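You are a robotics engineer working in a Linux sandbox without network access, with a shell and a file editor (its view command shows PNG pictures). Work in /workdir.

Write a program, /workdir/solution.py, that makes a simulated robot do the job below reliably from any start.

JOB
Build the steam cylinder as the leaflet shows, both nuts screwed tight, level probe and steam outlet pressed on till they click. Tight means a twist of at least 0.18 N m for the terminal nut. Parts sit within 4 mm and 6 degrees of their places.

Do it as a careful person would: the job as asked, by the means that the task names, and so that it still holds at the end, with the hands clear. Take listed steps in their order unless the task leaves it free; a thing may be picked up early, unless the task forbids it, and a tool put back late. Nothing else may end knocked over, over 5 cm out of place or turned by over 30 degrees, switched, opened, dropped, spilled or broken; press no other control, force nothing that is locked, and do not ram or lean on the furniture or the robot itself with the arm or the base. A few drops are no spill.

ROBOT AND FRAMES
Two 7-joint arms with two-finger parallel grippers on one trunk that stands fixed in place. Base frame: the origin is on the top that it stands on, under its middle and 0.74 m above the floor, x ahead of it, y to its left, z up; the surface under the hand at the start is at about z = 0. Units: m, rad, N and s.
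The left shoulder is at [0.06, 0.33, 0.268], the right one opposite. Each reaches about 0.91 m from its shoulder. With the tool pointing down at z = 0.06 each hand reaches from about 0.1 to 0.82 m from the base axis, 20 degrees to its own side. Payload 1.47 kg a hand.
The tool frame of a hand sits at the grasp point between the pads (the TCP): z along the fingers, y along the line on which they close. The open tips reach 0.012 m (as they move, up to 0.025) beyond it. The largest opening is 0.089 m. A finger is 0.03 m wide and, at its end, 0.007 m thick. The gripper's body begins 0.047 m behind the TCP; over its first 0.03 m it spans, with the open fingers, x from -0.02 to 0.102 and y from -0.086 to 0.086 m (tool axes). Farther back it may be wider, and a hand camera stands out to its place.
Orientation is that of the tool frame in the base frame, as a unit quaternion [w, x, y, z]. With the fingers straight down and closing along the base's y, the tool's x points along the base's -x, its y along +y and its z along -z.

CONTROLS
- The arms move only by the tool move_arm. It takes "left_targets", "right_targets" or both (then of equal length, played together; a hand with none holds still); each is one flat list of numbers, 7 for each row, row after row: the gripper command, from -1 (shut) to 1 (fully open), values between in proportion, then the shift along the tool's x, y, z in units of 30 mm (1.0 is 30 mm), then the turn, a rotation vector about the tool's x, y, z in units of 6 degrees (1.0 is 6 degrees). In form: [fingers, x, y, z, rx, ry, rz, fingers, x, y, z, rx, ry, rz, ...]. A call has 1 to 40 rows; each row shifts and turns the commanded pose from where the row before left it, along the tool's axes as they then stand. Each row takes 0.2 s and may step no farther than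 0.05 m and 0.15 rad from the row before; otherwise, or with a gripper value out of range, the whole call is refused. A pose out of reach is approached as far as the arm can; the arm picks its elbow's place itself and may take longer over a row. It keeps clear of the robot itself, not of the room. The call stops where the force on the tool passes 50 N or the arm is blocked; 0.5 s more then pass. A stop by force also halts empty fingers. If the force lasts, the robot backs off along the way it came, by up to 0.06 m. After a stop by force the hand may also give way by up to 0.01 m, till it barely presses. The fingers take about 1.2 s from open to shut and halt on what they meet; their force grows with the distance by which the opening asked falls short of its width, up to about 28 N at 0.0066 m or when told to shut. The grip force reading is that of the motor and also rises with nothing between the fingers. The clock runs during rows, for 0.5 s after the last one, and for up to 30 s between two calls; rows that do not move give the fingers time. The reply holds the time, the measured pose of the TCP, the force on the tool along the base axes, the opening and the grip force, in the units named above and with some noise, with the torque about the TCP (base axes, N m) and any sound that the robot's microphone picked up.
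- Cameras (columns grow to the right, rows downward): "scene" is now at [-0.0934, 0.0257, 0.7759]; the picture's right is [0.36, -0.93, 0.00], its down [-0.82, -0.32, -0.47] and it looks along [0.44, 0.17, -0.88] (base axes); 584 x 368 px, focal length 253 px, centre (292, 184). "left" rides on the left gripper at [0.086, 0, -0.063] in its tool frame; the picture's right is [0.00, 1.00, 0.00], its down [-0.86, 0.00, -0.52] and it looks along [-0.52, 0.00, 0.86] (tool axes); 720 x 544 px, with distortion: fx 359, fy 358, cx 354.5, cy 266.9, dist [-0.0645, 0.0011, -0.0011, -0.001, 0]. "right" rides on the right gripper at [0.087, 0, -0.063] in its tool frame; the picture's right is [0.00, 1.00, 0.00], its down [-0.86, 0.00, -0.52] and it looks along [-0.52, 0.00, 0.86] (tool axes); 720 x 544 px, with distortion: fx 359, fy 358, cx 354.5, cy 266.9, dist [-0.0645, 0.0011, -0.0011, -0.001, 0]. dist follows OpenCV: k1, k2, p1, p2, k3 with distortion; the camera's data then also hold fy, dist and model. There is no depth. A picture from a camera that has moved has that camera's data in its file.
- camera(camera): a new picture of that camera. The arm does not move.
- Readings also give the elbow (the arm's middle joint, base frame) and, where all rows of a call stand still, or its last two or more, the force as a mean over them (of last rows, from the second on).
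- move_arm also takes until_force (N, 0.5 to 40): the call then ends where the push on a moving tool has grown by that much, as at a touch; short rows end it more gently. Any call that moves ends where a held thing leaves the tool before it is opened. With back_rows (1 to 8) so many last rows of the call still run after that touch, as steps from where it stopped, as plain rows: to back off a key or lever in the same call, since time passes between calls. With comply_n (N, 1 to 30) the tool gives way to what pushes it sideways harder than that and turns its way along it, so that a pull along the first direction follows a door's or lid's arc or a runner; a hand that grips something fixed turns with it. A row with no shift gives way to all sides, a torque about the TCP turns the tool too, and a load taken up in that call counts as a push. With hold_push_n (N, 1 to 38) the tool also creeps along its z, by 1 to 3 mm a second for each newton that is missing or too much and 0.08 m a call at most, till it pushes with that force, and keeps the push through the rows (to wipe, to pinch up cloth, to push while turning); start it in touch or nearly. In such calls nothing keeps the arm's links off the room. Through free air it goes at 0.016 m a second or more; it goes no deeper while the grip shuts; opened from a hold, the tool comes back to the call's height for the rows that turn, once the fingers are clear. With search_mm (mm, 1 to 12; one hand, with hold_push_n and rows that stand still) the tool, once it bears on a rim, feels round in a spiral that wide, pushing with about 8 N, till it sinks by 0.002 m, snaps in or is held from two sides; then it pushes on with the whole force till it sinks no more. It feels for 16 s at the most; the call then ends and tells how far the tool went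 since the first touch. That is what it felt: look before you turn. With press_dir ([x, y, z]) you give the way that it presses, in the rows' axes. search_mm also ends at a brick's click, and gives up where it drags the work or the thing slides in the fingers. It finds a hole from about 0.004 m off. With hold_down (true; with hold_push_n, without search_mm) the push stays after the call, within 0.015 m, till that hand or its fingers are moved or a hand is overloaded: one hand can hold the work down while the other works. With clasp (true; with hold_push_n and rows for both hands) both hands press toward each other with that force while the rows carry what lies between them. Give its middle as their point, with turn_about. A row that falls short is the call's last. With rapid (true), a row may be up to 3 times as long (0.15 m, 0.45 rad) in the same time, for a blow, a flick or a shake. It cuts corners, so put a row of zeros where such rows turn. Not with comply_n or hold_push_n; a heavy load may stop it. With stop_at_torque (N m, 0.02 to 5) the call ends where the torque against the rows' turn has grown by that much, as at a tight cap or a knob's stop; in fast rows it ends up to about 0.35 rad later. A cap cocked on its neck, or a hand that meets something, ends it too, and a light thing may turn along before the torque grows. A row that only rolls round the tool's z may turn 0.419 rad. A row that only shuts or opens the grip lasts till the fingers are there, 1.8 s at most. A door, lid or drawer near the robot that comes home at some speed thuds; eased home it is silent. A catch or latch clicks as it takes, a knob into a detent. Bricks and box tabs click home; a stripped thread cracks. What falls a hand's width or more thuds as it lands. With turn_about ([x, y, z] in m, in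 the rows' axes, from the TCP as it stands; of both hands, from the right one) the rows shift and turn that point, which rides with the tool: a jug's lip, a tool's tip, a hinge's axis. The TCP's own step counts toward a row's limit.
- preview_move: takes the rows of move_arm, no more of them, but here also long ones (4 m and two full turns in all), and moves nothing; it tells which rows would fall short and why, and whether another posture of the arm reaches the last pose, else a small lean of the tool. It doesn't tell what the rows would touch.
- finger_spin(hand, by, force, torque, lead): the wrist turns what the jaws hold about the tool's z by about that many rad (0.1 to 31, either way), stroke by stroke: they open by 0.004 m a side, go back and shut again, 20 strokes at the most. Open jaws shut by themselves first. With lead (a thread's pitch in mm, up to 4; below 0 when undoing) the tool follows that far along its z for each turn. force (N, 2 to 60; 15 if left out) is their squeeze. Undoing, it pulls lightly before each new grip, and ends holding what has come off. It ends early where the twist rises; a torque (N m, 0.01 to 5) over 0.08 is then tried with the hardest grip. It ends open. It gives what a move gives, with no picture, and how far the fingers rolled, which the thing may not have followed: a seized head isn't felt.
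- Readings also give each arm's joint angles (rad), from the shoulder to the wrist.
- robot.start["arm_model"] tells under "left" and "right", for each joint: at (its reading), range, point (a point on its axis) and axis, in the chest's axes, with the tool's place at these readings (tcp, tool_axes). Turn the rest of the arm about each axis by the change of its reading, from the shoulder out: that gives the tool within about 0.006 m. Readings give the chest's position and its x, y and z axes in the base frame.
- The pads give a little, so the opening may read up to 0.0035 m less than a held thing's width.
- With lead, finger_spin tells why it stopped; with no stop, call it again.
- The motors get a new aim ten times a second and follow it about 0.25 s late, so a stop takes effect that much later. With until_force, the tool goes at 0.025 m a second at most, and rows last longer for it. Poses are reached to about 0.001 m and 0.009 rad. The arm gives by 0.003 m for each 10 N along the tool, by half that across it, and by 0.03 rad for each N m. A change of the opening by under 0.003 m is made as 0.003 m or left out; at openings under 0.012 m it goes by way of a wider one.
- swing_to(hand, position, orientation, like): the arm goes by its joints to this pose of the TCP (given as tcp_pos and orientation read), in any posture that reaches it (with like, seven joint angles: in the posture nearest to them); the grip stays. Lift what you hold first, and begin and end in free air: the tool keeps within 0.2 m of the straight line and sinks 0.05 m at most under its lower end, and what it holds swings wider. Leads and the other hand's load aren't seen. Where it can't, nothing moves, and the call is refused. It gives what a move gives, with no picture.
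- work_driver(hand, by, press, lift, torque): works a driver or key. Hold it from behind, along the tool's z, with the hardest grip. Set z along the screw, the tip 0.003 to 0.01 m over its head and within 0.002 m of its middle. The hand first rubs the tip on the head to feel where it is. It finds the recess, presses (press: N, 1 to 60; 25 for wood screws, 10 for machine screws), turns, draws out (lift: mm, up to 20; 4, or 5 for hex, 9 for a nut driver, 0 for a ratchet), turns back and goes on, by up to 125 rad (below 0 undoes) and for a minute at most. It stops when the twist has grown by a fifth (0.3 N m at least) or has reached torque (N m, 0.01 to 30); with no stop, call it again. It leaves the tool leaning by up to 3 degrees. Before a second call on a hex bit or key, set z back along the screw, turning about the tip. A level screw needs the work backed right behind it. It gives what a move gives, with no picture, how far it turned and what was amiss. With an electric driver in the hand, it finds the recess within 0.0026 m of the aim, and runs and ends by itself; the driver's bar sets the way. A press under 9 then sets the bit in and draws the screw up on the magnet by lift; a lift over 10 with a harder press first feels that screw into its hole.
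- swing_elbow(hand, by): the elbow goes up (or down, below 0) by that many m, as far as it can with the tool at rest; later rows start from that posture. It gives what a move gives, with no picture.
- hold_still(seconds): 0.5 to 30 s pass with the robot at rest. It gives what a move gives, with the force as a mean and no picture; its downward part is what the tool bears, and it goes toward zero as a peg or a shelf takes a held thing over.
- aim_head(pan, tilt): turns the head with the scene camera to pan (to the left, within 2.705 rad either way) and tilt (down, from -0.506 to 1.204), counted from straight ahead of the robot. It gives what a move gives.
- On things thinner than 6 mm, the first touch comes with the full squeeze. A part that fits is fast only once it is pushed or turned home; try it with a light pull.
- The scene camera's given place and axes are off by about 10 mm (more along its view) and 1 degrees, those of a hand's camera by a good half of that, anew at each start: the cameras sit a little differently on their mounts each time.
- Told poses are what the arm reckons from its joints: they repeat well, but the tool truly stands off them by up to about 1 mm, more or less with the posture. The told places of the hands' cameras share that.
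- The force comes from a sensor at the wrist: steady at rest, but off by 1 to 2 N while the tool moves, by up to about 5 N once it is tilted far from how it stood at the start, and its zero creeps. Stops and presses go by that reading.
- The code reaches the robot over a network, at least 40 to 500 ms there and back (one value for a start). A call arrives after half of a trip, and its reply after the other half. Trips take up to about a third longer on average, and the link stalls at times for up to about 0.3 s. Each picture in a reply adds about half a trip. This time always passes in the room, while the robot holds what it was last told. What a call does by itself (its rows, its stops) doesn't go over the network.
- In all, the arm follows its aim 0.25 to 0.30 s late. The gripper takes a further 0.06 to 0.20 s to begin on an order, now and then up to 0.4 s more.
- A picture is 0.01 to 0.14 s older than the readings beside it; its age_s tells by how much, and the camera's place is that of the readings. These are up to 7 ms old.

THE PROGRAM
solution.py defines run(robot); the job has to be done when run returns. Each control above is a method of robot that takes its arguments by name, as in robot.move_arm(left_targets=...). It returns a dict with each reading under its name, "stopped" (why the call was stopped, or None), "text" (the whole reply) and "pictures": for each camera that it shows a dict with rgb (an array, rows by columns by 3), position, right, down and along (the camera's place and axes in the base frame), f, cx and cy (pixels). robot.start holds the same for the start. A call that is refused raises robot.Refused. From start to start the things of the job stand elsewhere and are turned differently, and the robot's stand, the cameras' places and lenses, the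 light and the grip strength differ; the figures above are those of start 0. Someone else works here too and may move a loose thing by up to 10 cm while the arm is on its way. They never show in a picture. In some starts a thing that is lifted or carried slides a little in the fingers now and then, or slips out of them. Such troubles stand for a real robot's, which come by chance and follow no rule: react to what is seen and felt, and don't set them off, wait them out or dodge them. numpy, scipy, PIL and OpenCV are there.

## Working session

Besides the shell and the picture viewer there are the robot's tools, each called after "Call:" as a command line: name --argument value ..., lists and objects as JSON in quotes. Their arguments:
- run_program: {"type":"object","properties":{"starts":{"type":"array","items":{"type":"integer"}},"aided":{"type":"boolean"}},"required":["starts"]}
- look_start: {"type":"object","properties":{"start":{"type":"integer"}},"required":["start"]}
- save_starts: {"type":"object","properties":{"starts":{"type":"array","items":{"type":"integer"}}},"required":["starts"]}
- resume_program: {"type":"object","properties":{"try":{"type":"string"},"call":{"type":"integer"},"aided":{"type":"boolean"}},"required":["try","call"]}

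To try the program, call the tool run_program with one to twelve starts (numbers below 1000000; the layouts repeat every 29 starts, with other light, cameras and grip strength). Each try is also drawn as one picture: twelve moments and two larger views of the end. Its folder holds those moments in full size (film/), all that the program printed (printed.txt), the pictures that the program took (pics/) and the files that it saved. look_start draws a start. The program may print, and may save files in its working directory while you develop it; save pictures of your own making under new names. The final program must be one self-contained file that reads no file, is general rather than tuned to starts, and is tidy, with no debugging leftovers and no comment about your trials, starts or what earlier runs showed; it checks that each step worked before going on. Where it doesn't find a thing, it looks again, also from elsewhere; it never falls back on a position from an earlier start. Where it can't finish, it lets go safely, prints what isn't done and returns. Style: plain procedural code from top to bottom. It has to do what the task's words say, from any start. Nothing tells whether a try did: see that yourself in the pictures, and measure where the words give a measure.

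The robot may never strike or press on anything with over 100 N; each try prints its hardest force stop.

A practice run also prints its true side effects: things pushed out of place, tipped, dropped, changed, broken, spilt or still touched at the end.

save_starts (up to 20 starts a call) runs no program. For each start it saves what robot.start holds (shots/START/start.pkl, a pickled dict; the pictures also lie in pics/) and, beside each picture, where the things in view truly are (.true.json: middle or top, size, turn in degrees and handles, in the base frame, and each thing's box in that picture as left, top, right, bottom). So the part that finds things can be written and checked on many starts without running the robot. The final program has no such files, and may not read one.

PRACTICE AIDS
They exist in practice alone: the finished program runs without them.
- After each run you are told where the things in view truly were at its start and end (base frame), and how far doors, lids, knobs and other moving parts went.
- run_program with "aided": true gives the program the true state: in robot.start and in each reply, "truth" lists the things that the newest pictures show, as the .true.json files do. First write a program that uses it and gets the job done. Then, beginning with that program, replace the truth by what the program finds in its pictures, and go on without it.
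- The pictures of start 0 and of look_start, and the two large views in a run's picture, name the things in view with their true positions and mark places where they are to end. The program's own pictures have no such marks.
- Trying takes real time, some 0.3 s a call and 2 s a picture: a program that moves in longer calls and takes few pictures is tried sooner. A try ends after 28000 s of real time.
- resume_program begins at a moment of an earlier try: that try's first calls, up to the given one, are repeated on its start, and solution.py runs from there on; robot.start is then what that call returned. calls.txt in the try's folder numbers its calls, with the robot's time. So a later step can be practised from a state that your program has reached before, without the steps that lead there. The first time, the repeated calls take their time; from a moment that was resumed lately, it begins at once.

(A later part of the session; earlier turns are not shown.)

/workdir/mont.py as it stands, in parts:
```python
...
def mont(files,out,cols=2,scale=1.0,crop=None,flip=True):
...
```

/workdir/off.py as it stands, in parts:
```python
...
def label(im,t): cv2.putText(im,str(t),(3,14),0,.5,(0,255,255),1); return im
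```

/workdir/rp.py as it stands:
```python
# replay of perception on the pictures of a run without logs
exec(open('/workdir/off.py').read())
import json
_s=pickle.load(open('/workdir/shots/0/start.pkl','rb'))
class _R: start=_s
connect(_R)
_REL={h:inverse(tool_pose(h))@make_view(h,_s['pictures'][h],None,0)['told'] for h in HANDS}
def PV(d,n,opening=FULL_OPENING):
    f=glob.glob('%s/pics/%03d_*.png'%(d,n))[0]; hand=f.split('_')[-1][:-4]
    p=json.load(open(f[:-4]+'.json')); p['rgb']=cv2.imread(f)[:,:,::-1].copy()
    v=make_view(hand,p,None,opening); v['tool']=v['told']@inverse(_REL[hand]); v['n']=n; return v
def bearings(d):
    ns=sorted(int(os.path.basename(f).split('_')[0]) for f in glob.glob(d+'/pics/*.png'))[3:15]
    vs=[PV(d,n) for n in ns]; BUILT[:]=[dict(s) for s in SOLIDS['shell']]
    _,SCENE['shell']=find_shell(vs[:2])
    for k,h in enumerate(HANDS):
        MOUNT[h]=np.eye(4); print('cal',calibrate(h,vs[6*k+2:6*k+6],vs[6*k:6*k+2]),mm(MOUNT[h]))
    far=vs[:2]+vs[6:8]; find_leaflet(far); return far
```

Call:
run_program --starts '[307,308,309,310,311,312,313,314,315,316,317,318]'

```text
start 307: the program ran to its end; ended at 1379 s after 774 calls; force stops 0; side effects: none; picture: runs/056_start307/film.png
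truly, at the start (base frame, m): tall strainer middle [0.511, -0.081, 0.066], turned 153.0 degrees; electrode middle [0.43, -0.082, 0.092], turned -90.0 degrees; electrode middle [0.43, -0.147, 0.092], turned -90.0 degrees; spacer bar middle [0.225, 0.08, 0.027], turned -90.0 degrees; rim gasket middle [0.27, 0.27, 0.025], turned -90.0 degrees; cylinder lid middle [0.44, 0.27, 0.024], turned -90.0 degrees; sealing washer middle [0.32, -0.08, 0.024], turned -90.0 degrees; sealing washer middle [0.32, -0.14, 0.024], turned -90.0 degrees; terminal nut middle [0.296, -0.034, 0.019], turned 35.0 degrees; terminal nut middle [0.225, -0.021, 0.019], turned -122.0 degrees; level probe middle [0.17, -0.225, 0.008], turned 179.0 degrees; steam outlet middle [0.225, -0.15, 0.027], turned 117.0 degrees; cylinder shell middle [0.355, 0.08, 0.081], turned -90.0 degrees; cylinder kit board middle [0.355, 0.08, 0.024], turned -90.0 degrees; cylinder leaflet middle [0.637, 0.295, 0.133], turned -90.0 degrees; blue work t-shirt middle [0.358, -0.458, 0.048], its own corners (two of the hem, then the upper outer ends) [[0.349, -0.365, 0.009], [0.377, -0.469, 0.006], [0.228, -0.378, 0.016], [0.417, -0.389, 0.005]], the middle of its top edge [0.325, -0.567, 0.009], 12% lying open
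truly, at the end (base frame, m): electrode middle [0.356, 0.13, 0.104], turned -90.0 degrees; electrode middle [0.355, 0.03, 0.104], turned -91.0 degrees; rim gasket middle [0.355, 0.081, 0.14], turned -50.0 degrees; cylinder lid middle [0.355, 0.08, 0.154], turned -90.0 degrees; sealing washer middle [0.356, 0.13, 0.164], turned -81.0 degrees; sealing washer middle [0.355, 0.03, 0.164], turned -60.0 degrees; terminal nut middle [0.356, 0.131, 0.174], turned 120.0 degrees; terminal nut middle [0.355, 0.03, 0.174], turned -102.0 degrees; level probe middle [0.307, 0.08, 0.15], turned -116.0 degrees; steam outlet middle [0.355, 0.08, 0.173], turned -17.0 degrees; blue work t-shirt middle [0.358, -0.458, 0.048], its own corners (two of the hem, then the upper outer ends) [[0.349, -0.365, 0.009], [0.377, -0.469, 0.006], [0.228, -0.378, 0.016], [0.417, -0.389, 0.005]], the middle of its top edge [0.325, -0.567, 0.009], 12% lying open; white laundry tote middle [0.335, -0.466, 0.038], turned -180.0 degrees; yellow plug middle [0.224, 0.585, 0.007], turned -90.0 degrees; yellow plug middle [0.224, 0.609, 0.007], turned -90.0 degrees; red lead middle [0.381, 0.55, 0.003]; yellow lead middle [0.381, 0.598, 0.003]
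The steam cylinder is built.

start 308: the program ran to its end; ended at 2055 s after 975 calls; force stops 0; side effects: none; picture: runs/056_start308/film.png
truly, at the start (base frame, m): tall strainer middle [0.472, 0.064, 0.066], turned 62.0 degrees; electrode middle [0.43, 0.018, 0.092], turned -90.0 degrees; electrode middle [0.43, -0.047, 0.092], turned -90.0 degrees; spacer bar middle [0.225, 0.18, 0.027], turned -90.0 degrees; rim gasket middle [0.27, 0.37, 0.025], turned -90.0 degrees; cylinder lid middle [0.44, 0.37, 0.024], turned -90.0 degrees; sealing washer middle [0.32, 0.02, 0.024], turned -90.0 degrees; sealing washer middle [0.32, -0.04, 0.024], turned -90.0 degrees; terminal nut middle [0.338, 0.062, 0.019], turned 57.0 degrees; terminal nut middle [0.331, -0.213, 0.019], turned -43.0 degrees; level probe middle [0.188, -0.081, 0.02], turned 81.0 degrees; steam outlet middle [0.27, -0.072, 0.027], turned -80.0 degrees; cylinder shell middle [0.355, 0.18, 0.081], turned -90.0 degrees; cylinder leaflet middle [0.637, 0.395, 0.133], turned -90.0 degrees; cylinder kit board middle [0.355, 0.18, 0.024], turned -90.0 degrees; blue work t-shirt middle [0.358, -0.358, 0.048], its own corners (two of the hem, then the upper outer ends) [[0.349, -0.265, 0.009], [0.377, -0.369, 0.006], [0.228, -0.278, 0.016], [0.417, -0.289, 0.005]], the middle of its top edge [0.325, -0.467, 0.009], 12% lying open
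truly, at the end (base frame, m): electrode middle [0.356, 0.13, 0.104], turned -91.0 degrees; electrode middle [0.356, 0.23, 0.104], turned -90.0 degrees; rim gasket middle [0.356, 0.18, 0.14], turned -129.0 degrees; cylinder lid middle [0.356, 0.18, 0.154], turned -89.0 degrees; sealing washer middle [0.356, 0.13, 0.164], turned -95.0 degrees; sealing washer middle [0.356, 0.23, 0.164], turned -82.0 degrees; terminal nut middle [0.356, 0.23, 0.174], turned -175.0 degrees; terminal nut middle [0.356, 0.13, 0.174], turned -41.0 degrees; level probe middle [0.308, 0.179, 0.15], turned -35.0 degrees; steam outlet middle [0.356, 0.18, 0.173], turned -147.0 degrees; blue work t-shirt middle [0.358, -0.358, 0.048], its own corners (two of the hem, then the upper outer ends) [[0.349, -0.265, 0.009], [0.377, -0.369, 0.006], [0.228, -0.278, 0.016], [0.417, -0.289, 0.005]], the middle of its top edge [0.325, -0.467, 0.009], 12% lying open; white laundry tote middle [0.335, -0.366, 0.038], turned -180.0 degrees; red lead middle [0.381, 0.65, 0.003]; yellow lead middle [0.381, 0.698, 0.003]; green lead middle [0.381, 0.744, 0.003]; blue lead middle [0.381, 0.791, 0.003]
Setback: the probe is no longer where it was
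Setback: the right hand was stopped: stopped in row 4 (right hand): the held thing left the tool; the commanded pose is now the measured one
Setback: the right hand was stopped: stopped (right hand): the held thing left the tool; the commanded pose is now the measured one
The steam cylinder is built.

start 309: the program ran to its end; ended at 1557 s after 836 calls; force stops 0; side effects: none; picture: runs/056_start309/film.png
truly, at the start (base frame, m): tall strainer middle [0.443, -0.182, 0.066], turned 93.0 degrees; electrode middle [0.43, 0.018, 0.092], turned -90.0 degrees; electrode middle [0.43, -0.047, 0.092], turned -90.0 degrees; spacer bar middle [0.225, 0.18, 0.027], turned -90.0 degrees; rim gasket middle [0.27, 0.37, 0.025], turned -90.0 degrees; cylinder lid middle [0.44, 0.37, 0.024], turned -90.0 degrees; sealing washer middle [0.32, 0.02, 0.024], turned -90.0 degrees; sealing washer middle [0.32, -0.04, 0.024], turned -90.0 degrees; terminal nut middle [0.24, 0.037, 0.019], turned -46.0 degrees; terminal nut middle [0.177, 0.236, 0.012], turned -41.0 degrees; level probe middle [0.312, -0.079, 0.02], turned 58.0 degrees; steam outlet middle [0.298, -0.218, 0.027], turned -40.0 degrees; cylinder shell middle [0.355, 0.18, 0.081], turned -90.0 degrees; cylinder kit board middle [0.355, 0.18, 0.024], turned -90.0 degrees; cylinder leaflet middle [0.643, 0.434, 0.133], turned -89.0 degrees; blue work t-shirt middle [0.358, -0.358, 0.048], its own corners (two of the hem, then the upper outer ends) [[0.349, -0.265, 0.009], [0.377, -0.368, 0.006], [0.228, -0.277, 0.016], [0.417, -0.289, 0.005]], the middle of its top edge [0.326, -0.467, 0.009], 12% lying open
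truly, at the end (base frame, m): electrode middle [0.356, 0.23, 0.104], turned -90.0 degrees; electrode middle [0.356, 0.13, 0.104], turned -91.0 degrees; cylinder lid middle [0.357, 0.18, 0.154], turned -90.0 degrees; sealing washer middle [0.356, 0.13, 0.164], turned -60.0 degrees; sealing washer middle [0.356, 0.23, 0.164], turned -70.0 degrees; terminal nut middle [0.356, 0.23, 0.174], turned -57.0 degrees; terminal nut middle [0.356, 0.13, 0.174], turned -88.0 degrees; level probe middle [0.309, 0.18, 0.15], turned 35.0 degrees; steam outlet middle [0.357, 0.18, 0.173], turned 38.0 degrees; blue work t-shirt middle [0.358, -0.358, 0.048], its own corners (two of the hem, then the upper outer ends) [[0.349, -0.265, 0.009], [0.377, -0.368, 0.006], [0.228, -0.277, 0.016], [0.417, -0.289, 0.005]], the middle of its top edge [0.326, -0.467, 0.009], 12% lying open; white laundry tote middle [0.335, -0.366, 0.038], turned -180.0 degrees; red lead middle [0.381, 0.651, 0.003]; yellow lead middle [0.381, 0.698, 0.003]; green lead middle [0.381, 0.745, 0.003]; blue lead middle [0.381, 0.791, 0.003]; cylinder leaflet middle [0.643, 0.434, 0.133], turned -89.0 degrees
The steam cylinder is built.

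start 310: the program ran to its end; ended at 1481 s after 836 calls; force stops 0; side effects: none; picture: runs/056_start310/film.png
truly, at the start (base frame, m): tall strainer middle [0.511, -0.108, 0.066], turned -161.0 degrees; electrode middle [0.43, 0.068, 0.092], turned -90.0 degrees; electrode middle [0.43, 0.003, 0.092], turned -90.0 degrees; spacer bar middle [0.225, 0.23, 0.027], turned -90.0 degrees; rim gasket middle [0.27, 0.42, 0.025], turned -90.0 degrees; cylinder lid middle [0.44, 0.42, 0.024], turned -90.0 degrees; sealing washer middle [0.32, 0.07, 0.024], turned -90.0 degrees; sealing washer middle [0.32, 0.01, 0.024], turned -90.0 degrees; terminal nut middle [0.325, 0.117, 0.019], turned 176.0 degrees; terminal nut middle [0.202, 0.047, 0.019], turned -13.0 degrees; level probe middle [0.305, -0.159, 0.02], turned -166.0 degrees; steam outlet middle [0.214, -0.032, 0.027], turned 95.0 degrees; cylinder shell middle [0.355, 0.23, 0.081], turned -90.0 degrees; cylinder kit board middle [0.355, 0.23, 0.024], turned -90.0 degrees; cylinder leaflet middle [0.637, 0.445, 0.133], turned -90.0 degrees; blue work t-shirt middle [0.358, -0.308, 0.048], its own corners (two of the hem, then the upper outer ends) [[0.349, -0.215, 0.009], [0.377, -0.319, 0.006], [0.228, -0.228, 0.016], [0.417, -0.239, 0.005]], the middle of its top edge [0.325, -0.417, 0.009], 12% lying open
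truly, at the end (base frame, m): electrode middle [0.355, 0.28, 0.104], turned -90.0 degrees; electrode middle [0.356, 0.18, 0.104], turned -91.0 degrees; cylinder lid middle [0.355, 0.23, 0.154], turned -89.0 degrees; sealing washer middle [0.355, 0.28, 0.164], turned -58.0 degrees; terminal nut middle [0.355, 0.28, 0.174], turned -109.0 degrees; terminal nut middle [0.356, 0.18, 0.174], turned 7.0 degrees; level probe middle [0.307, 0.229, 0.151], turned -11.0 degrees; steam outlet middle [0.355, 0.23, 0.173], turned -105.0 degrees; blue work t-shirt middle [0.358, -0.308, 0.048], its own corners (two of the hem, then the upper outer ends) [[0.349, -0.215, 0.009], [0.377, -0.319, 0.006], [0.228, -0.228, 0.016], [0.417, -0.239, 0.005]], the middle of its top edge [0.325, -0.417, 0.009], 12% lying open; red plug middle [0.224, 0.688, 0.007], turned -90.0 degrees; red plug middle [0.224, 0.712, 0.007], turned -90.0 degrees; red lead middle [0.381, 0.7, 0.003]; white laundry tote middle [0.335, -0.316, 0.038], turned -180.0 degrees; yellow plug middle [0.224, 0.735, 0.007], turned -90.0 degrees; yellow lead middle [0.381, 0.748, 0.003]; yellow plug middle [0.224, 0.759, 0.007], turned -90.0 degrees
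Setback: the fingers missed the nut
The steam cylinder is built.

start 311: the program ran to its end; ended at 1547 s after 840 calls; force stops 0; side effects: none; picture: runs/056_start311/film.png
truly, at the start (base frame, m): tall strainer middle [0.479, 0.154, 0.066], turned -97.0 degrees; electrode middle [0.43, 0.018, 0.092], turned -90.0 degrees; electrode middle [0.43, -0.047, 0.092], turned -90.0 degrees; spacer bar middle [0.225, 0.18, 0.027], turned -90.0 degrees; rim gasket middle [0.27, 0.37, 0.025], turned -90.0 degrees; cylinder lid middle [0.44, 0.37, 0.024], turned -90.0 degrees; sealing washer middle [0.32, 0.02, 0.024], turned -90.0 degrees; sealing washer middle [0.32, -0.04, 0.024], turned -90.0 degrees; terminal nut middle [0.275, -0.042, 0.019], turned -126.0 degrees; terminal nut middle [0.318, -0.163, 0.019], turned -4.0 degrees; level probe middle [0.207, -0.169, 0.02], turned -7.0 degrees; steam outlet middle [0.239, -0.124, 0.027], turned -176.0 degrees; cylinder shell middle [0.355, 0.18, 0.081], turned -90.0 degrees; cylinder kit board middle [0.355, 0.18, 0.024], turned -90.0 degrees; cylinder leaflet middle [0.644, 0.402, 0.133], turned -90.0 degrees; blue work t-shirt middle [0.358, -0.358, 0.048], its own corners (two of the hem, then the upper outer ends) [[0.349, -0.265, 0.009], [0.377, -0.368, 0.006], [0.228, -0.277, 0.016], [0.417, -0.289, 0.005]], the middle of its top edge [0.326, -0.467, 0.009], 12% lying open
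truly, at the end (base frame, m): electrode middle [0.355, 0.129, 0.104], turned -91.0 degrees; electrode middle [0.354, 0.23, 0.104], turned -90.0 degrees; rim gasket middle [0.355, 0.18, 0.14], turned -127.0 degrees; cylinder lid middle [0.355, 0.179, 0.154], turned -89.0 degrees; sealing washer middle [0.355, 0.129, 0.164], turned -76.0 degrees; terminal nut middle [0.355, 0.129, 0.174], turned -100.0 degrees; terminal nut middle [0.354, 0.23, 0.174], turned 32.0 degrees; level probe middle [0.307, 0.179, 0.15], turned 114.0 degrees; steam outlet middle [0.355, 0.179, 0.173], turned -107.0 degrees; blue work t-shirt middle [0.358, -0.358, 0.048], its own corners (two of the hem, then the upper outer ends) [[0.349, -0.265, 0.009], [0.377, -0.368, 0.006], [0.228, -0.277, 0.016], [0.417, -0.289, 0.005]], the middle of its top edge [0.326, -0.467, 0.009], 12% lying open; white laundry tote middle [0.335, -0.366, 0.038], turned -180.0 degrees; red lead middle [0.381, 0.651, 0.003]; yellow lead middle [0.381, 0.698, 0.003]; green lead middle [0.381, 0.745, 0.003]; blue lead middle [0.381, 0.791, 0.003]; cylinder leaflet middle [0.644, 0.402, 0.133], turned -90.0 degrees
Setback: the right hand was stopped: stopped in row 5 (right hand): the held thing left the tool; the commanded pose is now the measured one
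Setback: the left hand was stopped: stopped in row 8 (left hand): the held thing left the tool; the commanded pose is now the measured one
Setback: the right hand was stopped: stopped in row 7 (right hand): the held thing left the tool; the commanded pose is now the measured one
The steam cylinder is built.

start 312: the program ran to its end; ended at 1376 s after 724 calls; force stops 0; side effects: none; picture: runs/056_start312/film.png
truly, at the start (base frame, m): tall strainer middle [0.467, -0.099, 0.066], turned -52.0 degrees; electrode middle [0.43, 0.018, 0.092], turned -90.0 degrees; electrode middle [0.43, -0.047, 0.092], turned -90.0 degrees; spacer bar middle [0.225, 0.18, 0.027], turned -90.0 degrees; rim gasket middle [0.27, 0.37, 0.025], turned -90.0 degrees; cylinder lid middle [0.44, 0.37, 0.024], turned -90.0 degrees; sealing washer middle [0.32, 0.02, 0.024], turned -90.0 degrees; sealing washer middle [0.32, -0.04, 0.024], turned -90.0 degrees; terminal nut middle [0.223, -0.005, 0.019], turned -161.0 degrees; terminal nut middle [0.294, -0.187, 0.019], turned -113.0 degrees; level probe middle [0.186, 0.139, 0.02], turned 39.0 degrees; steam outlet middle [0.198, -0.072, 0.027], turned 116.0 degrees; cylinder shell middle [0.355, 0.18, 0.081], turned -90.0 degrees; blue work t-shirt middle [0.358, -0.358, 0.048], its own corners (two of the hem, then the upper outer ends) [[0.349, -0.265, 0.009], [0.377, -0.368, 0.006], [0.228, -0.277, 0.016], [0.417, -0.289, 0.005]], the middle of its top edge [0.326, -0.467, 0.009], 12% lying open; white laundry tote middle [0.335, -0.366, 0.038], turned -180.0 degrees; cylinder kit board middle [0.355, 0.18, 0.024], turned -90.0 degrees
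truly, at the end (base frame, m): electrode middle [0.354, 0.23, 0.104], turned -90.0 degrees; electrode middle [0.355, 0.13, 0.104], turned -90.0 degrees; rim gasket middle [0.356, 0.179, 0.14], turned -134.0 degrees; cylinder lid middle [0.355, 0.18, 0.154], turned -89.0 degrees; sealing washer middle [0.356, 0.13, 0.164], turned -63.0 degrees; sealing washer middle [0.355, 0.23, 0.164], turned -78.0 degrees; terminal nut middle [0.355, 0.13, 0.174], turned -128.0 degrees; terminal nut middle [0.354, 0.23, 0.174], turned -73.0 degrees; level probe middle [0.307, 0.179, 0.15], turned 86.0 degrees; steam outlet middle [0.355, 0.18, 0.173], turned -104.0 degrees; blue work t-shirt middle [0.358, -0.358, 0.048], its own corners (two of the hem, then the upper outer ends) [[0.349, -0.265, 0.009], [0.377, -0.368, 0.006], [0.228, -0.277, 0.016], [0.417, -0.289, 0.005]], the middle of its top edge [0.326, -0.467, 0.009], 12% lying open; white laundry tote middle [0.335, -0.366, 0.038], turned -180.0 degrees; red lead middle [0.381, 0.651, 0.003]; yellow lead middle [0.381, 0.698, 0.003]; green lead middle [0.381, 0.745, 0.003]; blue lead middle [0.381, 0.791, 0.003]
The steam cylinder is built.

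start 313: the program ran to its end; ended at 1399 s after 766 calls; force stops 0; side effects: none; picture: runs/056_start313/film.png
truly, at the start (base frame, m): tall strainer middle [0.471, 0.135, 0.066], turned -47.0 degrees; electrode middle [0.43, 0.018, 0.092], turned -90.0 degrees; electrode middle [0.43, -0.047, 0.092], turned -90.0 degrees; spacer bar middle [0.225, 0.18, 0.027], turned -90.0 degrees; rim gasket middle [0.27, 0.37, 0.025], turned -90.0 degrees; cylinder lid middle [0.44, 0.37, 0.024], turned -90.0 degrees; sealing washer middle [0.32, 0.02, 0.024], turned -90.0 degrees; sealing washer middle [0.32, -0.04, 0.024], turned -90.0 degrees; terminal nut middle [0.201, -0.137, 0.019], turned -165.0 degrees; terminal nut middle [0.275, -0.085, 0.019], turned 94.0 degrees; level probe middle [0.284, -0.032, 0.02], turned 110.0 degrees; steam outlet middle [0.2, -0.052, 0.027], turned 34.0 degrees; cylinder shell middle [0.355, 0.18, 0.081], turned -90.0 degrees; cylinder kit board middle [0.355, 0.18, 0.024], turned -90.0 degrees; cylinder leaflet middle [0.639, 0.437, 0.133], turned -89.0 degrees
truly, at the end (base frame, m): electrode middle [0.356, 0.129, 0.104], turned -90.0 degrees; electrode middle [0.355, 0.23, 0.104], turned -90.0 degrees; rim gasket middle [0.357, 0.179, 0.14], turned -120.0 degrees; cylinder lid middle [0.356, 0.179, 0.154], turned -89.0 degrees; sealing washer middle [0.356, 0.129, 0.164], turned -72.0 degrees; sealing washer middle [0.355, 0.229, 0.164], turned -64.0 degrees; terminal nut middle [0.355, 0.23, 0.174], turned -112.0 degrees; terminal nut middle [0.355, 0.129, 0.174], turned 118.0 degrees; level probe middle [0.308, 0.179, 0.15], turned 112.0 degrees; steam outlet middle [0.356, 0.179, 0.173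], turned 34.0 degrees; blue work t-shirt middle [0.358, -0.358, 0.048], its own corners (two of the hem, then the upper outer ends) [[0.349, -0.265, 0.009], [0.377, -0.368, 0.006], [0.228, -0.277, 0.016], [0.417, -0.289, 0.005]], the middle of its top edge [0.326, -0.467, 0.009], 12% lying open; white laundry tote middle [0.335, -0.366, 0.038], turned -180.0 degrees; red lead middle [0.381, 0.651, 0.003]; yellow lead middle [0.381, 0.698, 0.003]; green lead middle [0.381, 0.745, 0.003]; blue lead middle [0.381, 0.791, 0.003]
The steam cylinder is built.

start 314: the program ran to its end; ended at 1719 s after 891 calls; force stops 0; side effects: none; picture: runs/056_start314/film.png
truly, at the start (base frame, m): tall strainer middle [0.479, -0.172, 0.066], turned 28.0 degrees; electrode middle [0.43, 0.018, 0.092], turned -90.0 degrees; electrode middle [0.43, -0.047, 0.092], turned -90.0 degrees; spacer bar middle [0.225, 0.18, 0.027], turned -90.0 degrees; rim gasket middle [0.27, 0.37, 0.025], turned -90.0 degrees; cylinder lid middle [0.44, 0.37, 0.024], turned -90.0 degrees; sealing washer middle [0.32, 0.02, 0.024], turned -90.0 degrees; sealing washer middle [0.32, -0.04, 0.024], turned -90.0 degrees; terminal nut middle [0.224, -0.148, 0.019], turned -169.0 degrees; terminal nut middle [0.229, -0.059, 0.019], turned -166.0 degrees; level probe middle [0.276, -0.097, 0.02], turned -43.0 degrees; steam outlet middle [0.262, -0.216, 0.027], turned -61.0 degrees; blue work t-shirt middle [0.358, -0.358, 0.048], its own corners (two of the hem, then the upper outer ends) [[0.349, -0.265, 0.009], [0.377, -0.368, 0.006], [0.228, -0.277, 0.016], [0.417, -0.289, 0.005]], the middle of its top edge [0.326, -0.467, 0.009], 12% lying open; cylinder shell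 middle [0.355, 0.18, 0.081], turned -90.0 degrees; white laundry tote middle [0.335, -0.366, 0.038], turned -180.0 degrees; cylinder kit board middle [0.355, 0.18, 0.024], turned -90.0 degrees
truly, at the end (base frame, m): electrode middle [0.355, 0.131, 0.104], turned -90.0 degrees; electrode middle [0.354, 0.23, 0.104], turned -90.0 degrees; rim gasket middle [0.355, 0.181, 0.14], turned -129.0 degrees; cylinder lid middle [0.355, 0.18, 0.154], turned -90.0 degrees; sealing washer middle [0.355, 0.13, 0.164], turned -54.0 degrees; sealing washer middle [0.355, 0.23, 0.164], turned -79.0 degrees; terminal nut middle [0.354, 0.23, 0.174], turned -109.0 degrees; terminal nut middle [0.355, 0.131, 0.174], turned -125.0 degrees; level probe middle [0.307, 0.18, 0.15], turned -6.0 degrees; steam outlet middle [0.355, 0.18, 0.173], turned -73.0 degrees; blue work t-shirt middle [0.358, -0.358, 0.048], its own corners (two of the hem, then the upper outer ends) [[0.349, -0.265, 0.009], [0.377, -0.368, 0.006], [0.228, -0.277, 0.016], [0.417, -0.289, 0.005]], the middle of its top edge [0.326, -0.467, 0.009], 12% lying open; white laundry tote middle [0.335, -0.366, 0.038], turned -180.0 degrees; red lead middle [0.381, 0.651, 0.003]; yellow lead middle [0.381, 0.698, 0.003]; green lead middle [0.381, 0.745, 0.003]; blue lead middle [0.381, 0.791, 0.003]
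Setback: the bar has slipped
Setback: the left hand was stopped: stopped in row 6 (left hand): the held thing left the tool; the commanded pose is now the measured one
Setback: the lid has slipped
Setback: the right hand was stopped: stopped in row 5 (right hand): the held thing left the tool; the commanded pose is now the measured one
The steam cylinder is built.

start 315: the program ran to its end; ended at 2028 s after 1233 calls; force stops 0; side effects: none; picture: runs/056_start315/film.png
truly, at the start (base frame, m): tall strainer middle [0.473, -0.093, 0.066], turned -70.0 degrees; electrode middle [0.43, 0.018, 0.092], turned -90.0 degrees; electrode middle [0.43, -0.047, 0.092], turned -90.0 degrees; spacer bar middle [0.225, 0.18, 0.027], turned -90.0 degrees; rim gasket middle [0.27, 0.37, 0.025], turned -90.0 degrees; cylinder lid middle [0.449, 0.392, 0.024], turned -179.0 degrees; sealing washer middle [0.32, 0.02, 0.024], turned -90.0 degrees; sealing washer middle [0.32, -0.04, 0.024], turned -90.0 degrees; terminal nut middle [0.176, -0.115, 0.013], turned 94.0 degrees; terminal nut middle [0.249, -0.09, 0.019], turned -73.0 degrees; level probe middle [0.211, -0.032, 0.02], turned 0.0 degrees; steam outlet middle [0.26, 0.051, 0.027], turned -124.0 degrees; cylinder shell middle [0.355, 0.18, 0.081], turned -90.0 degrees; cylinder kit board middle [0.355, 0.18, 0.024], turned -90.0 degrees; blue work t-shirt middle [0.358, -0.358, 0.048], its own corners (two of the hem, then the upper outer ends) [[0.349, -0.265, 0.009], [0.377, -0.368, 0.006], [0.228, -0.277, 0.016], [0.417, -0.289, 0.005]], the middle of its top edge [0.326, -0.467, 0.009], 12% lying open; white laundry tote middle [0.335, -0.366, 0.038], turned -180.0 degrees
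truly, at the end (base frame, m): electrode middle [0.355, 0.229, 0.104], turned -90.0 degrees; electrode middle [0.355, 0.129, 0.104], turned -90.0 degrees; spacer bar middle [0.355, 0.179, 0.117], turned 91.0 degrees; rim gasket middle [0.355, 0.179, 0.14], turned -124.0 degrees; cylinder lid middle [0.356, 0.179, 0.154], turned -89.0 degrees; sealing washer middle [0.356, 0.129, 0.165], turned -77.0 degrees; terminal nut middle [0.355, 0.229, 0.174], turned -25.0 degrees; level probe middle [0.211, -0.032, 0.02], turned 0.0 degrees; steam outlet middle [0.26, 0.051, 0.027], turned -124.0 degrees; blue work t-shirt middle [0.358, -0.358, 0.048], its own corners (two of the hem, then the upper outer ends) [[0.349, -0.265, 0.009], [0.377, -0.368, 0.006], [0.228, -0.277, 0.016], [0.417, -0.289, 0.005]], the middle of its top edge [0.326, -0.467, 0.009], 12% lying open; white laundry tote middle [0.335, -0.366, 0.038], turned -180.0 degrees; red lead middle [0.381, 0.651, 0.003]; yellow lead middle [0.381, 0.698, 0.003]; green lead middle [0.381, 0.745, 0.003]; blue lead middle [0.381, 0.791, 0.003]; cylinder leaflet middle [0.637, 0.395, 0.133], turned -90.0 degrees
Setback: the lid is no longer where it was
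Setback: the left hand was stopped: stopped in row 8 (left hand): the held thing left the tool; the commanded pose is now the measured one
Setback: the left hand was stopped: stopped in row 8 (left hand): the held thing left the tool; the commanded pose is now the measured one
Setback: the right hand was stopped: stopped in row 5 (right hand): the held thing left the tool; the commanded pose is now the measured one
Setback: the nut was not found
Setback: the nut was not found
Setback: the nut was not found
Setback: the nut was not found
Setback: the nut was not found
Setback: the nut was not found
Setback: the nut was not found
Not done: nut, probe, outlet

start 316: the program ran to its end; ended at 1647 s after 905 calls; force stops 0; side effects: none; picture: runs/056_start316/film.png
truly, at the start (base frame, m): tall strainer middle [0.421, -0.095, 0.066], turned 83.0 degrees; electrode middle [0.43, 0.018, 0.092], turned -90.0 degrees; electrode middle [0.43, -0.047, 0.092], turned -90.0 degrees; spacer bar middle [0.225, 0.18, 0.027], turned -90.0 degrees; rim gasket middle [0.27, 0.37, 0.025], turned -90.0 degrees; cylinder lid middle [0.447, 0.354, 0.024], turned -88.0 degrees; sealing washer middle [0.32, 0.02, 0.024], turned -90.0 degrees; sealing washer middle [0.32, -0.04, 0.024], turned -90.0 degrees; terminal nut middle [0.191, -0.058, 0.019], turned 138.0 degrees; terminal nut middle [0.31, -0.166, 0.019], turned 54.0 degrees; level probe middle [0.214, 0.064, 0.02], turned 35.0 degrees; steam outlet middle [0.26, -0.037, 0.027], turned -73.0 degrees; cylinder shell middle [0.355, 0.18, 0.081], turned -90.0 degrees; cylinder kit board middle [0.355, 0.18, 0.024], turned -90.0 degrees; cylinder leaflet middle [0.637, 0.395, 0.133], turned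 -90.0 degrees; blue work t-shirt middle [0.358, -0.358, 0.048], its own corners (two of the hem, then the upper outer ends) [[0.349, -0.265, 0.009], [0.377, -0.369, 0.006], [0.228, -0.278, 0.016], [0.417, -0.289, 0.005]], the middle of its top edge [0.325, -0.467, 0.009], 12% lying open
truly, at the end (base frame, m): electrode middle [0.355, 0.131, 0.104], turned -91.0 degrees; electrode middle [0.354, 0.23, 0.104], turned -90.0 degrees; rim gasket middle [0.356, 0.181, 0.14], turned -124.0 degrees; cylinder lid middle [0.355, 0.18, 0.154], turned -89.0 degrees; sealing washer middle [0.355, 0.13, 0.164], turned -86.0 degrees; sealing washer middle [0.354, 0.23, 0.164], turned -78.0 degrees; terminal nut middle [0.354, 0.23, 0.174], turned -161.0 degrees; terminal nut middle [0.355, 0.131, 0.174], turned 82.0 degrees; level probe middle [0.307, 0.179, 0.15], turned 93.0 degrees; steam outlet middle [0.355, 0.18, 0.173], turned -78.0 degrees; blue work t-shirt middle [0.358, -0.358, 0.048], its own corners (two of the hem, then the upper outer ends) [[0.349, -0.265, 0.009], [0.377, -0.369, 0.006], [0.228, -0.278, 0.016], [0.417, -0.289, 0.005]], the middle of its top edge [0.325, -0.467, 0.009], 12% lying open; white laundry tote middle [0.335, -0.366, 0.038], turned -180.0 degrees; red lead middle [0.381, 0.65, 0.003]; yellow lead middle [0.381, 0.698, 0.003]; green lead middle [0.381, 0.744, 0.003]; blue lead middle [0.381, 0.791, 0.003]
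Setback: the right hand was stopped: stopped in row 8 (right hand): the held thing left the tool; the commanded pose is now the measured one
Setback: the left hand was stopped: stopped in row 8 (left hand): the held thing left the tool; the commanded pose is now the measured one
The steam cylinder is built.

start 317: the program ran to its end; ended at 1351 s after 748 calls; force stops 0; side effects: none; picture: runs/056_start317/film.png
truly, at the start (base frame, m): tall strainer middle [0.51, 0.058, 0.066], turned 158.0 degrees; electrode middle [0.43, 0.018, 0.092], turned -90.0 degrees; electrode middle [0.43, -0.047, 0.092], turned -90.0 degrees; spacer bar middle [0.225, 0.18, 0.027], turned -90.0 degrees; rim gasket middle [0.27, 0.37, 0.025], turned -90.0 degrees; cylinder lid middle [0.44, 0.37, 0.024], turned -90.0 degrees; sealing washer middle [0.32, 0.02, 0.024], turned -90.0 degrees; sealing washer middle [0.32, -0.04, 0.024], turned -90.0 degrees; terminal nut middle [0.227, -0.082, 0.019], turned -60.0 degrees; terminal nut middle [0.339, -0.176, 0.019], turned -55.0 degrees; level probe middle [0.163, -0.133, 0.008], turned 173.0 degrees; steam outlet middle [0.126, 0.051, 0.015], turned -13.0 degrees; cylinder shell middle [0.355, 0.18, 0.081], turned -90.0 degrees; cylinder kit board middle [0.355, 0.18, 0.024], turned -90.0 degrees; blue work t-shirt middle [0.358, -0.358, 0.048], its own corners (two of the hem, then the upper outer ends) [[0.349, -0.265, 0.009], [0.377, -0.368, 0.006], [0.228, -0.277, 0.016], [0.417, -0.289, 0.005]], the middle of its top edge [0.326, -0.467, 0.009], 12% lying open; cylinder leaflet middle [0.637, 0.395, 0.133], turned -90.0 degrees
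truly, at the end (base frame, m): electrode middle [0.355, 0.13, 0.104], turned -91.0 degrees; electrode middle [0.355, 0.23, 0.104], turned -91.0 degrees; rim gasket middle [0.356, 0.179, 0.14], turned -123.0 degrees; cylinder lid middle [0.355, 0.18, 0.154], turned -90.0 degrees; sealing washer middle [0.355, 0.23, 0.164], turned -51.0 degrees; sealing washer middle [0.355, 0.13, 0.164], turned -87.0 degrees; terminal nut middle [0.355, 0.13, 0.174], turned -29.0 degrees; terminal nut middle [0.355, 0.23, 0.174], turned -30.0 degrees; level probe middle [0.307, 0.18, 0.151], turned -108.0 degrees; steam outlet middle [0.355, 0.18, 0.173], turned 82.0 degrees; blue work t-shirt middle [0.358, -0.358, 0.048], its own corners (two of the hem, then the upper outer ends) [[0.349, -0.265, 0.009], [0.377, -0.368, 0.006], [0.228, -0.277, 0.016], [0.417, -0.289, 0.005]], the middle of its top edge [0.326, -0.467, 0.009], 12% lying open; white laundry tote middle [0.335, -0.366, 0.038], turned -180.0 degrees; red lead middle [0.381, 0.651, 0.003]; yellow lead middle [0.381, 0.698, 0.003]; green lead middle [0.381, 0.745, 0.003]; blue lead middle [0.381, 0.791, 0.003]
The steam cylinder is built.

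start 318: the program ran to its end; ended at 2216 s after 1211 calls; force stops 0; side effects: none; picture: runs/056_start318/film.png
truly, at the start (base frame, m): tall strainer middle [0.495, -0.104, 0.066], turned 37.0 degrees; electrode middle [0.43, 0.018, 0.092], turned -90.0 degrees; electrode middle [0.43, -0.047, 0.092], turned -90.0 degrees; spacer bar middle [0.225, 0.18, 0.027], turned -90.0 degrees; rim gasket middle [0.27, 0.37, 0.025], turned -90.0 degrees; cylinder lid middle [0.44, 0.37, 0.024], turned -90.0 degrees; sealing washer middle [0.32, 0.02, 0.024], turned -90.0 degrees; sealing washer middle [0.32, -0.04, 0.024], turned -90.0 degrees; terminal nut middle [0.256, -0.016, 0.019], turned 21.0 degrees; terminal nut middle [0.176, -0.15, 0.013], turned 89.0 degrees; level probe middle [0.261, -0.124, 0.02], turned 26.0 degrees; steam outlet middle [0.274, -0.206, 0.027], turned 4.0 degrees; cylinder shell middle [0.355, 0.18, 0.081], turned -90.0 degrees; blue work t-shirt middle [0.358, -0.358, 0.048], its own corners (two of the hem, then the upper outer ends) [[0.349, -0.265, 0.009], [0.377, -0.368, 0.006], [0.228, -0.277, 0.016], [0.417, -0.289, 0.005]], the middle of its top edge [0.326, -0.467, 0.009], 12% lying open; cylinder kit board middle [0.355, 0.18, 0.024], turned -90.0 degrees; white laundry tote middle [0.335, -0.366, 0.038], turned -180.0 degrees
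truly, at the end (base frame, m): electrode middle [0.355, 0.13, 0.104], turned -91.0 degrees; electrode middle [0.355, 0.23, 0.104], turned -91.0 degrees; cylinder lid middle [0.355, 0.18, 0.154], turned -90.0 degrees; sealing washer middle [0.355, 0.13, 0.164], turned -89.0 degrees; sealing washer middle [0.356, 0.23, 0.164], turned -80.0 degrees; terminal nut middle [0.355, 0.23, 0.174], turned 72.0 degrees; terminal nut middle [0.355, 0.13, 0.174], turned -12.0 degrees; level probe middle [0.307, 0.18, 0.15], turned 101.0 degrees; steam outlet middle [0.355, 0.18, 0.173], turned -106.0 degrees; blue work t-shirt middle [0.358, -0.358, 0.048], its own corners (two of the hem, then the upper outer ends) [[0.349, -0.265, 0.009], [0.377, -0.368, 0.006], [0.228, -0.277, 0.016], [0.417, -0.289, 0.005]], the middle of its top edge [0.326, -0.467, 0.009], 12% lying open; white laundry tote middle [0.335, -0.366, 0.038], turned -180.0 degrees; red lead middle [0.381, 0.651, 0.003]; yellow lead middle [0.381, 0.698, 0.003]; green lead middle [0.381, 0.745, 0.003]; blue lead middle [0.381, 0.791, 0.003]; cylinder leaflet middle [0.645, 0.448, 0.133], turned -91.0 degrees
Setback: the right hand was stopped: stopped in row 8 (right hand): the held thing left the tool; the commanded pose is now the measured one
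Setback: the right hand was stopped: stopped in row 6 (right hand): the held thing left the tool; the commanded pose is now the measured one
Setback: the left hand was stopped: stopped in row 3 (left hand): the held thing left the tool; the commanded pose is now the measured one
Setback: the nut has slipped
Setback: the left hand was stopped: stopped in row 8 (left hand): the held thing left the tool; the commanded pose is now the measured one
The steam cylinder is built.
```

```bash
cd /workdir
ls runs/056_start315 runs/056_start315/film; ls runs/056_start315/pics | wc -l; grep -n "camera" runs/056_start315/calls.txt | awk '{print NR": "$0}' | sed -n 60,130p | tr '\n' ';'
```

```text
runs/056_start315:
calls.txt
film
film.png
pics
printed.txt
solution.py

runs/056_start315/film:
00_0s.png
01_60s.png
02_116s.png
03_180s.png
04_287s.png
05_445s.png
06_685s.png
07_848s.png
08_1086s.png
09_1348s.png
10_1663s.png
11_2028s.png
592
60: 343:343 502.0 s camera;61: 346:346 505.7 s camera;62: 352:352 516.6 s camera;63: 355:355 520.3 s camera;64: 361:361 530.9 s camera;65: 364:364 535.8 s camera;66: 370:370 543.3 s camera;67: 373:373 547.0 s camera;68: 378:378 552.5 s camera;69: 388:388 567.6 s camera;70: 391:391 571.4 s camera;71: 393:393 577.2 s camera;72: 395:395 578.8 s camera;73: 398:398 585.3 s camera;74: 400:400 587.5 s camera;75: 405:405 598.9 s camera;76: 408:408 602.5 s camera;77: 414:414 619.4 s camera;78: 417:417 624.3 s camera;79: 423:423 632.1 s camera;80: 426:426 635.7 s camera;81: 431:431 641.4 s camera;82: 441:441 656.7 s camera;83: 444:444 660.3 s camera;84: 446:446 666.2 s camera;85: 448:448 668.4 s camera;86: 451:451 675.7 s camera;87: 453:453 677.3 s camera;88: 458:458 686.8 s camera;89: 461:461 690.5 s camera;90: 467:467 701.5 s camera;91: 470:470 705.2 s camera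;92: 476:476 715.6 s camera;93: 479:479 719.2 s camera;94: 484:484 724.9 s camera;95: 496:496 740.2 s camera;96: 509:509 762.1 s camera;97: 512:512 765.8 s camera;98: 516:516 770.4 s camera;99: 519:519 774.0 s camera;100: 524:524 779.9 s camera;101: 536:536 793.3 s camera;102: 545:545 806.2 s camera;103: 548:548 809.8 s camera;104: 553:553 816.9 s camera;105: 556:556 820.6 s camera;106: 561:561 826.1 s camera;107: 573:573 841.1 s camera;108: 585:585 859.2 s camera;109: 588:588 862.9 s camera;110: 592:592 866.9 s camera;111: 595:595 870.6 s camera;112: 600:600 875.7 s camera;113: 612:612 889.9 s camera;114: 620:620 900.8 s camera;115: 623:623 904.5 s camera;116: 630:630 913.0 s camera;117: 643:643 1071.3 s camera;118: 646:646 1074.9 s camera;119: 650:650 1080.2 s camera;120: 653:653 1085.8 s camera;121: 662:662 1100.2 s camera;122: 674:674 1118.5 s camera;123: 677:677 1122.1 s camera;124: 679:679 1128.1 s camera;125: 681:681 1129.5 s camera;126: 685:685 1138.2 s camera;127: 687:687 1140.5 s camera;128: 690:690 1151.8 s camera;129: 692:692 1153.5 s camera;130: 695:695 1158.6 s camera;
```

View /workdir/runs/056_start315/film.png

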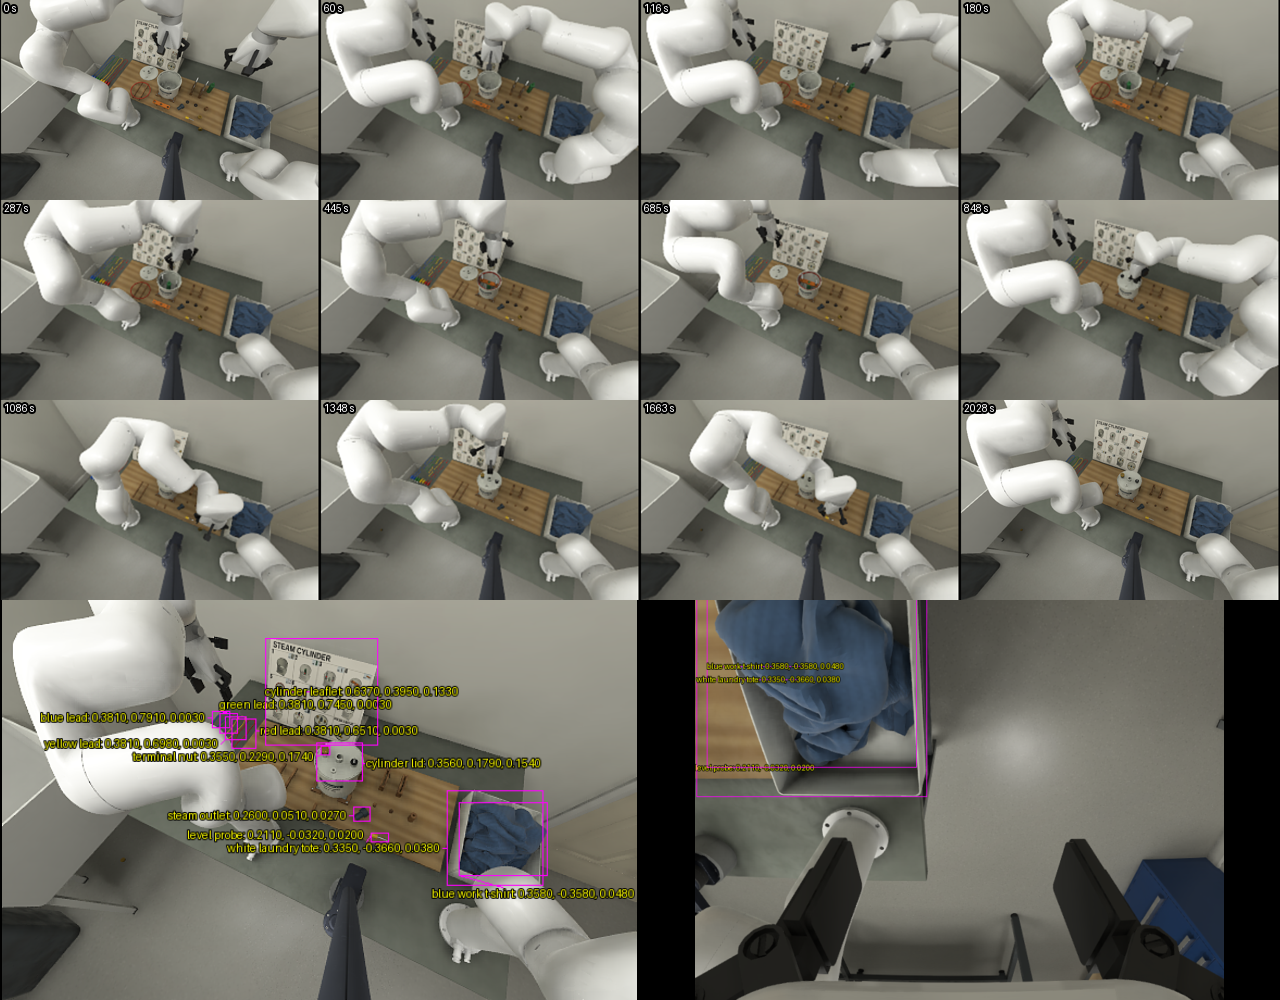

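```bash
cd /workdir; sed -n 648,680p runs/056_start315/calls.txt | tr '\n' ';'; ls runs/056_start315/pics/*.png | sed -n 118,150p | xargs -n1 basename | tr '\n' ' '; cat > t127.py <<'EOF'
exec(open('/workdir/rp.py').read())
d='runs/056_start315'
fs=sorted(glob.glob(d+'/pics/*.png'))
ims=[label(cv2.resize(cv2.imread(f),(480,363)),os.path.basename(f)) for f in fs[121:133]]
mont(ims,'v1.png',4,flip=False)
EOF
python3 t127.py
```

```text
648 1078.2 s preview_move;649 1080.1 s move_arm;650 1080.2 s camera;651 1080.6 s preview_move;652 1085.7 s move_arm;653 1085.8 s camera;654 1087.8 s preview_move;655 1089.7 s move_arm;656 1093.3 s swing_to;657 1096.7 s swing_to;658 1096.9 s preview_move;659 1098.9 s move_arm;660 1100.1 s move_arm;661 1100.2 s preview_move;662 1100.2 s camera;663 1103.4 s move_arm;664 1104.8 s move_arm;665 1107.3 s move_arm;666 1107.6 s preview_move;667 1108.9 s move_arm;668 1109.7 s move_arm;669 1110.9 s move_arm;670 1111.1 s preview_move;671 1112.5 s move_arm;672 1116.0 s swing_to;673 1118.4 s swing_to;674 1118.5 s camera;675 1118.8 s preview_move;676 1122.0 s move_arm;677 1122.1 s camera;678 1128.0 s swing_to;679 1128.1 s camera;680 1129.4 s swing_to;164_left.png 176_left.png 179_left.png 186_right.png 189_right.png 197_right.png 210_right.png 220_left.png 224_left.png 228_left.png 234_left.png 246_right.png 257_right.png 266_right.png 269_right.png 274_right.png 287_right.png 305_left.png 308_left.png 312_left.png 315_left.png 320_left.png 333_left.png 345_left.png 348_left.png 352_left.png 355_left.png 360_left.png 366_left.png 369_left.png 371_left.png 373_left.png 377_right.png 
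```

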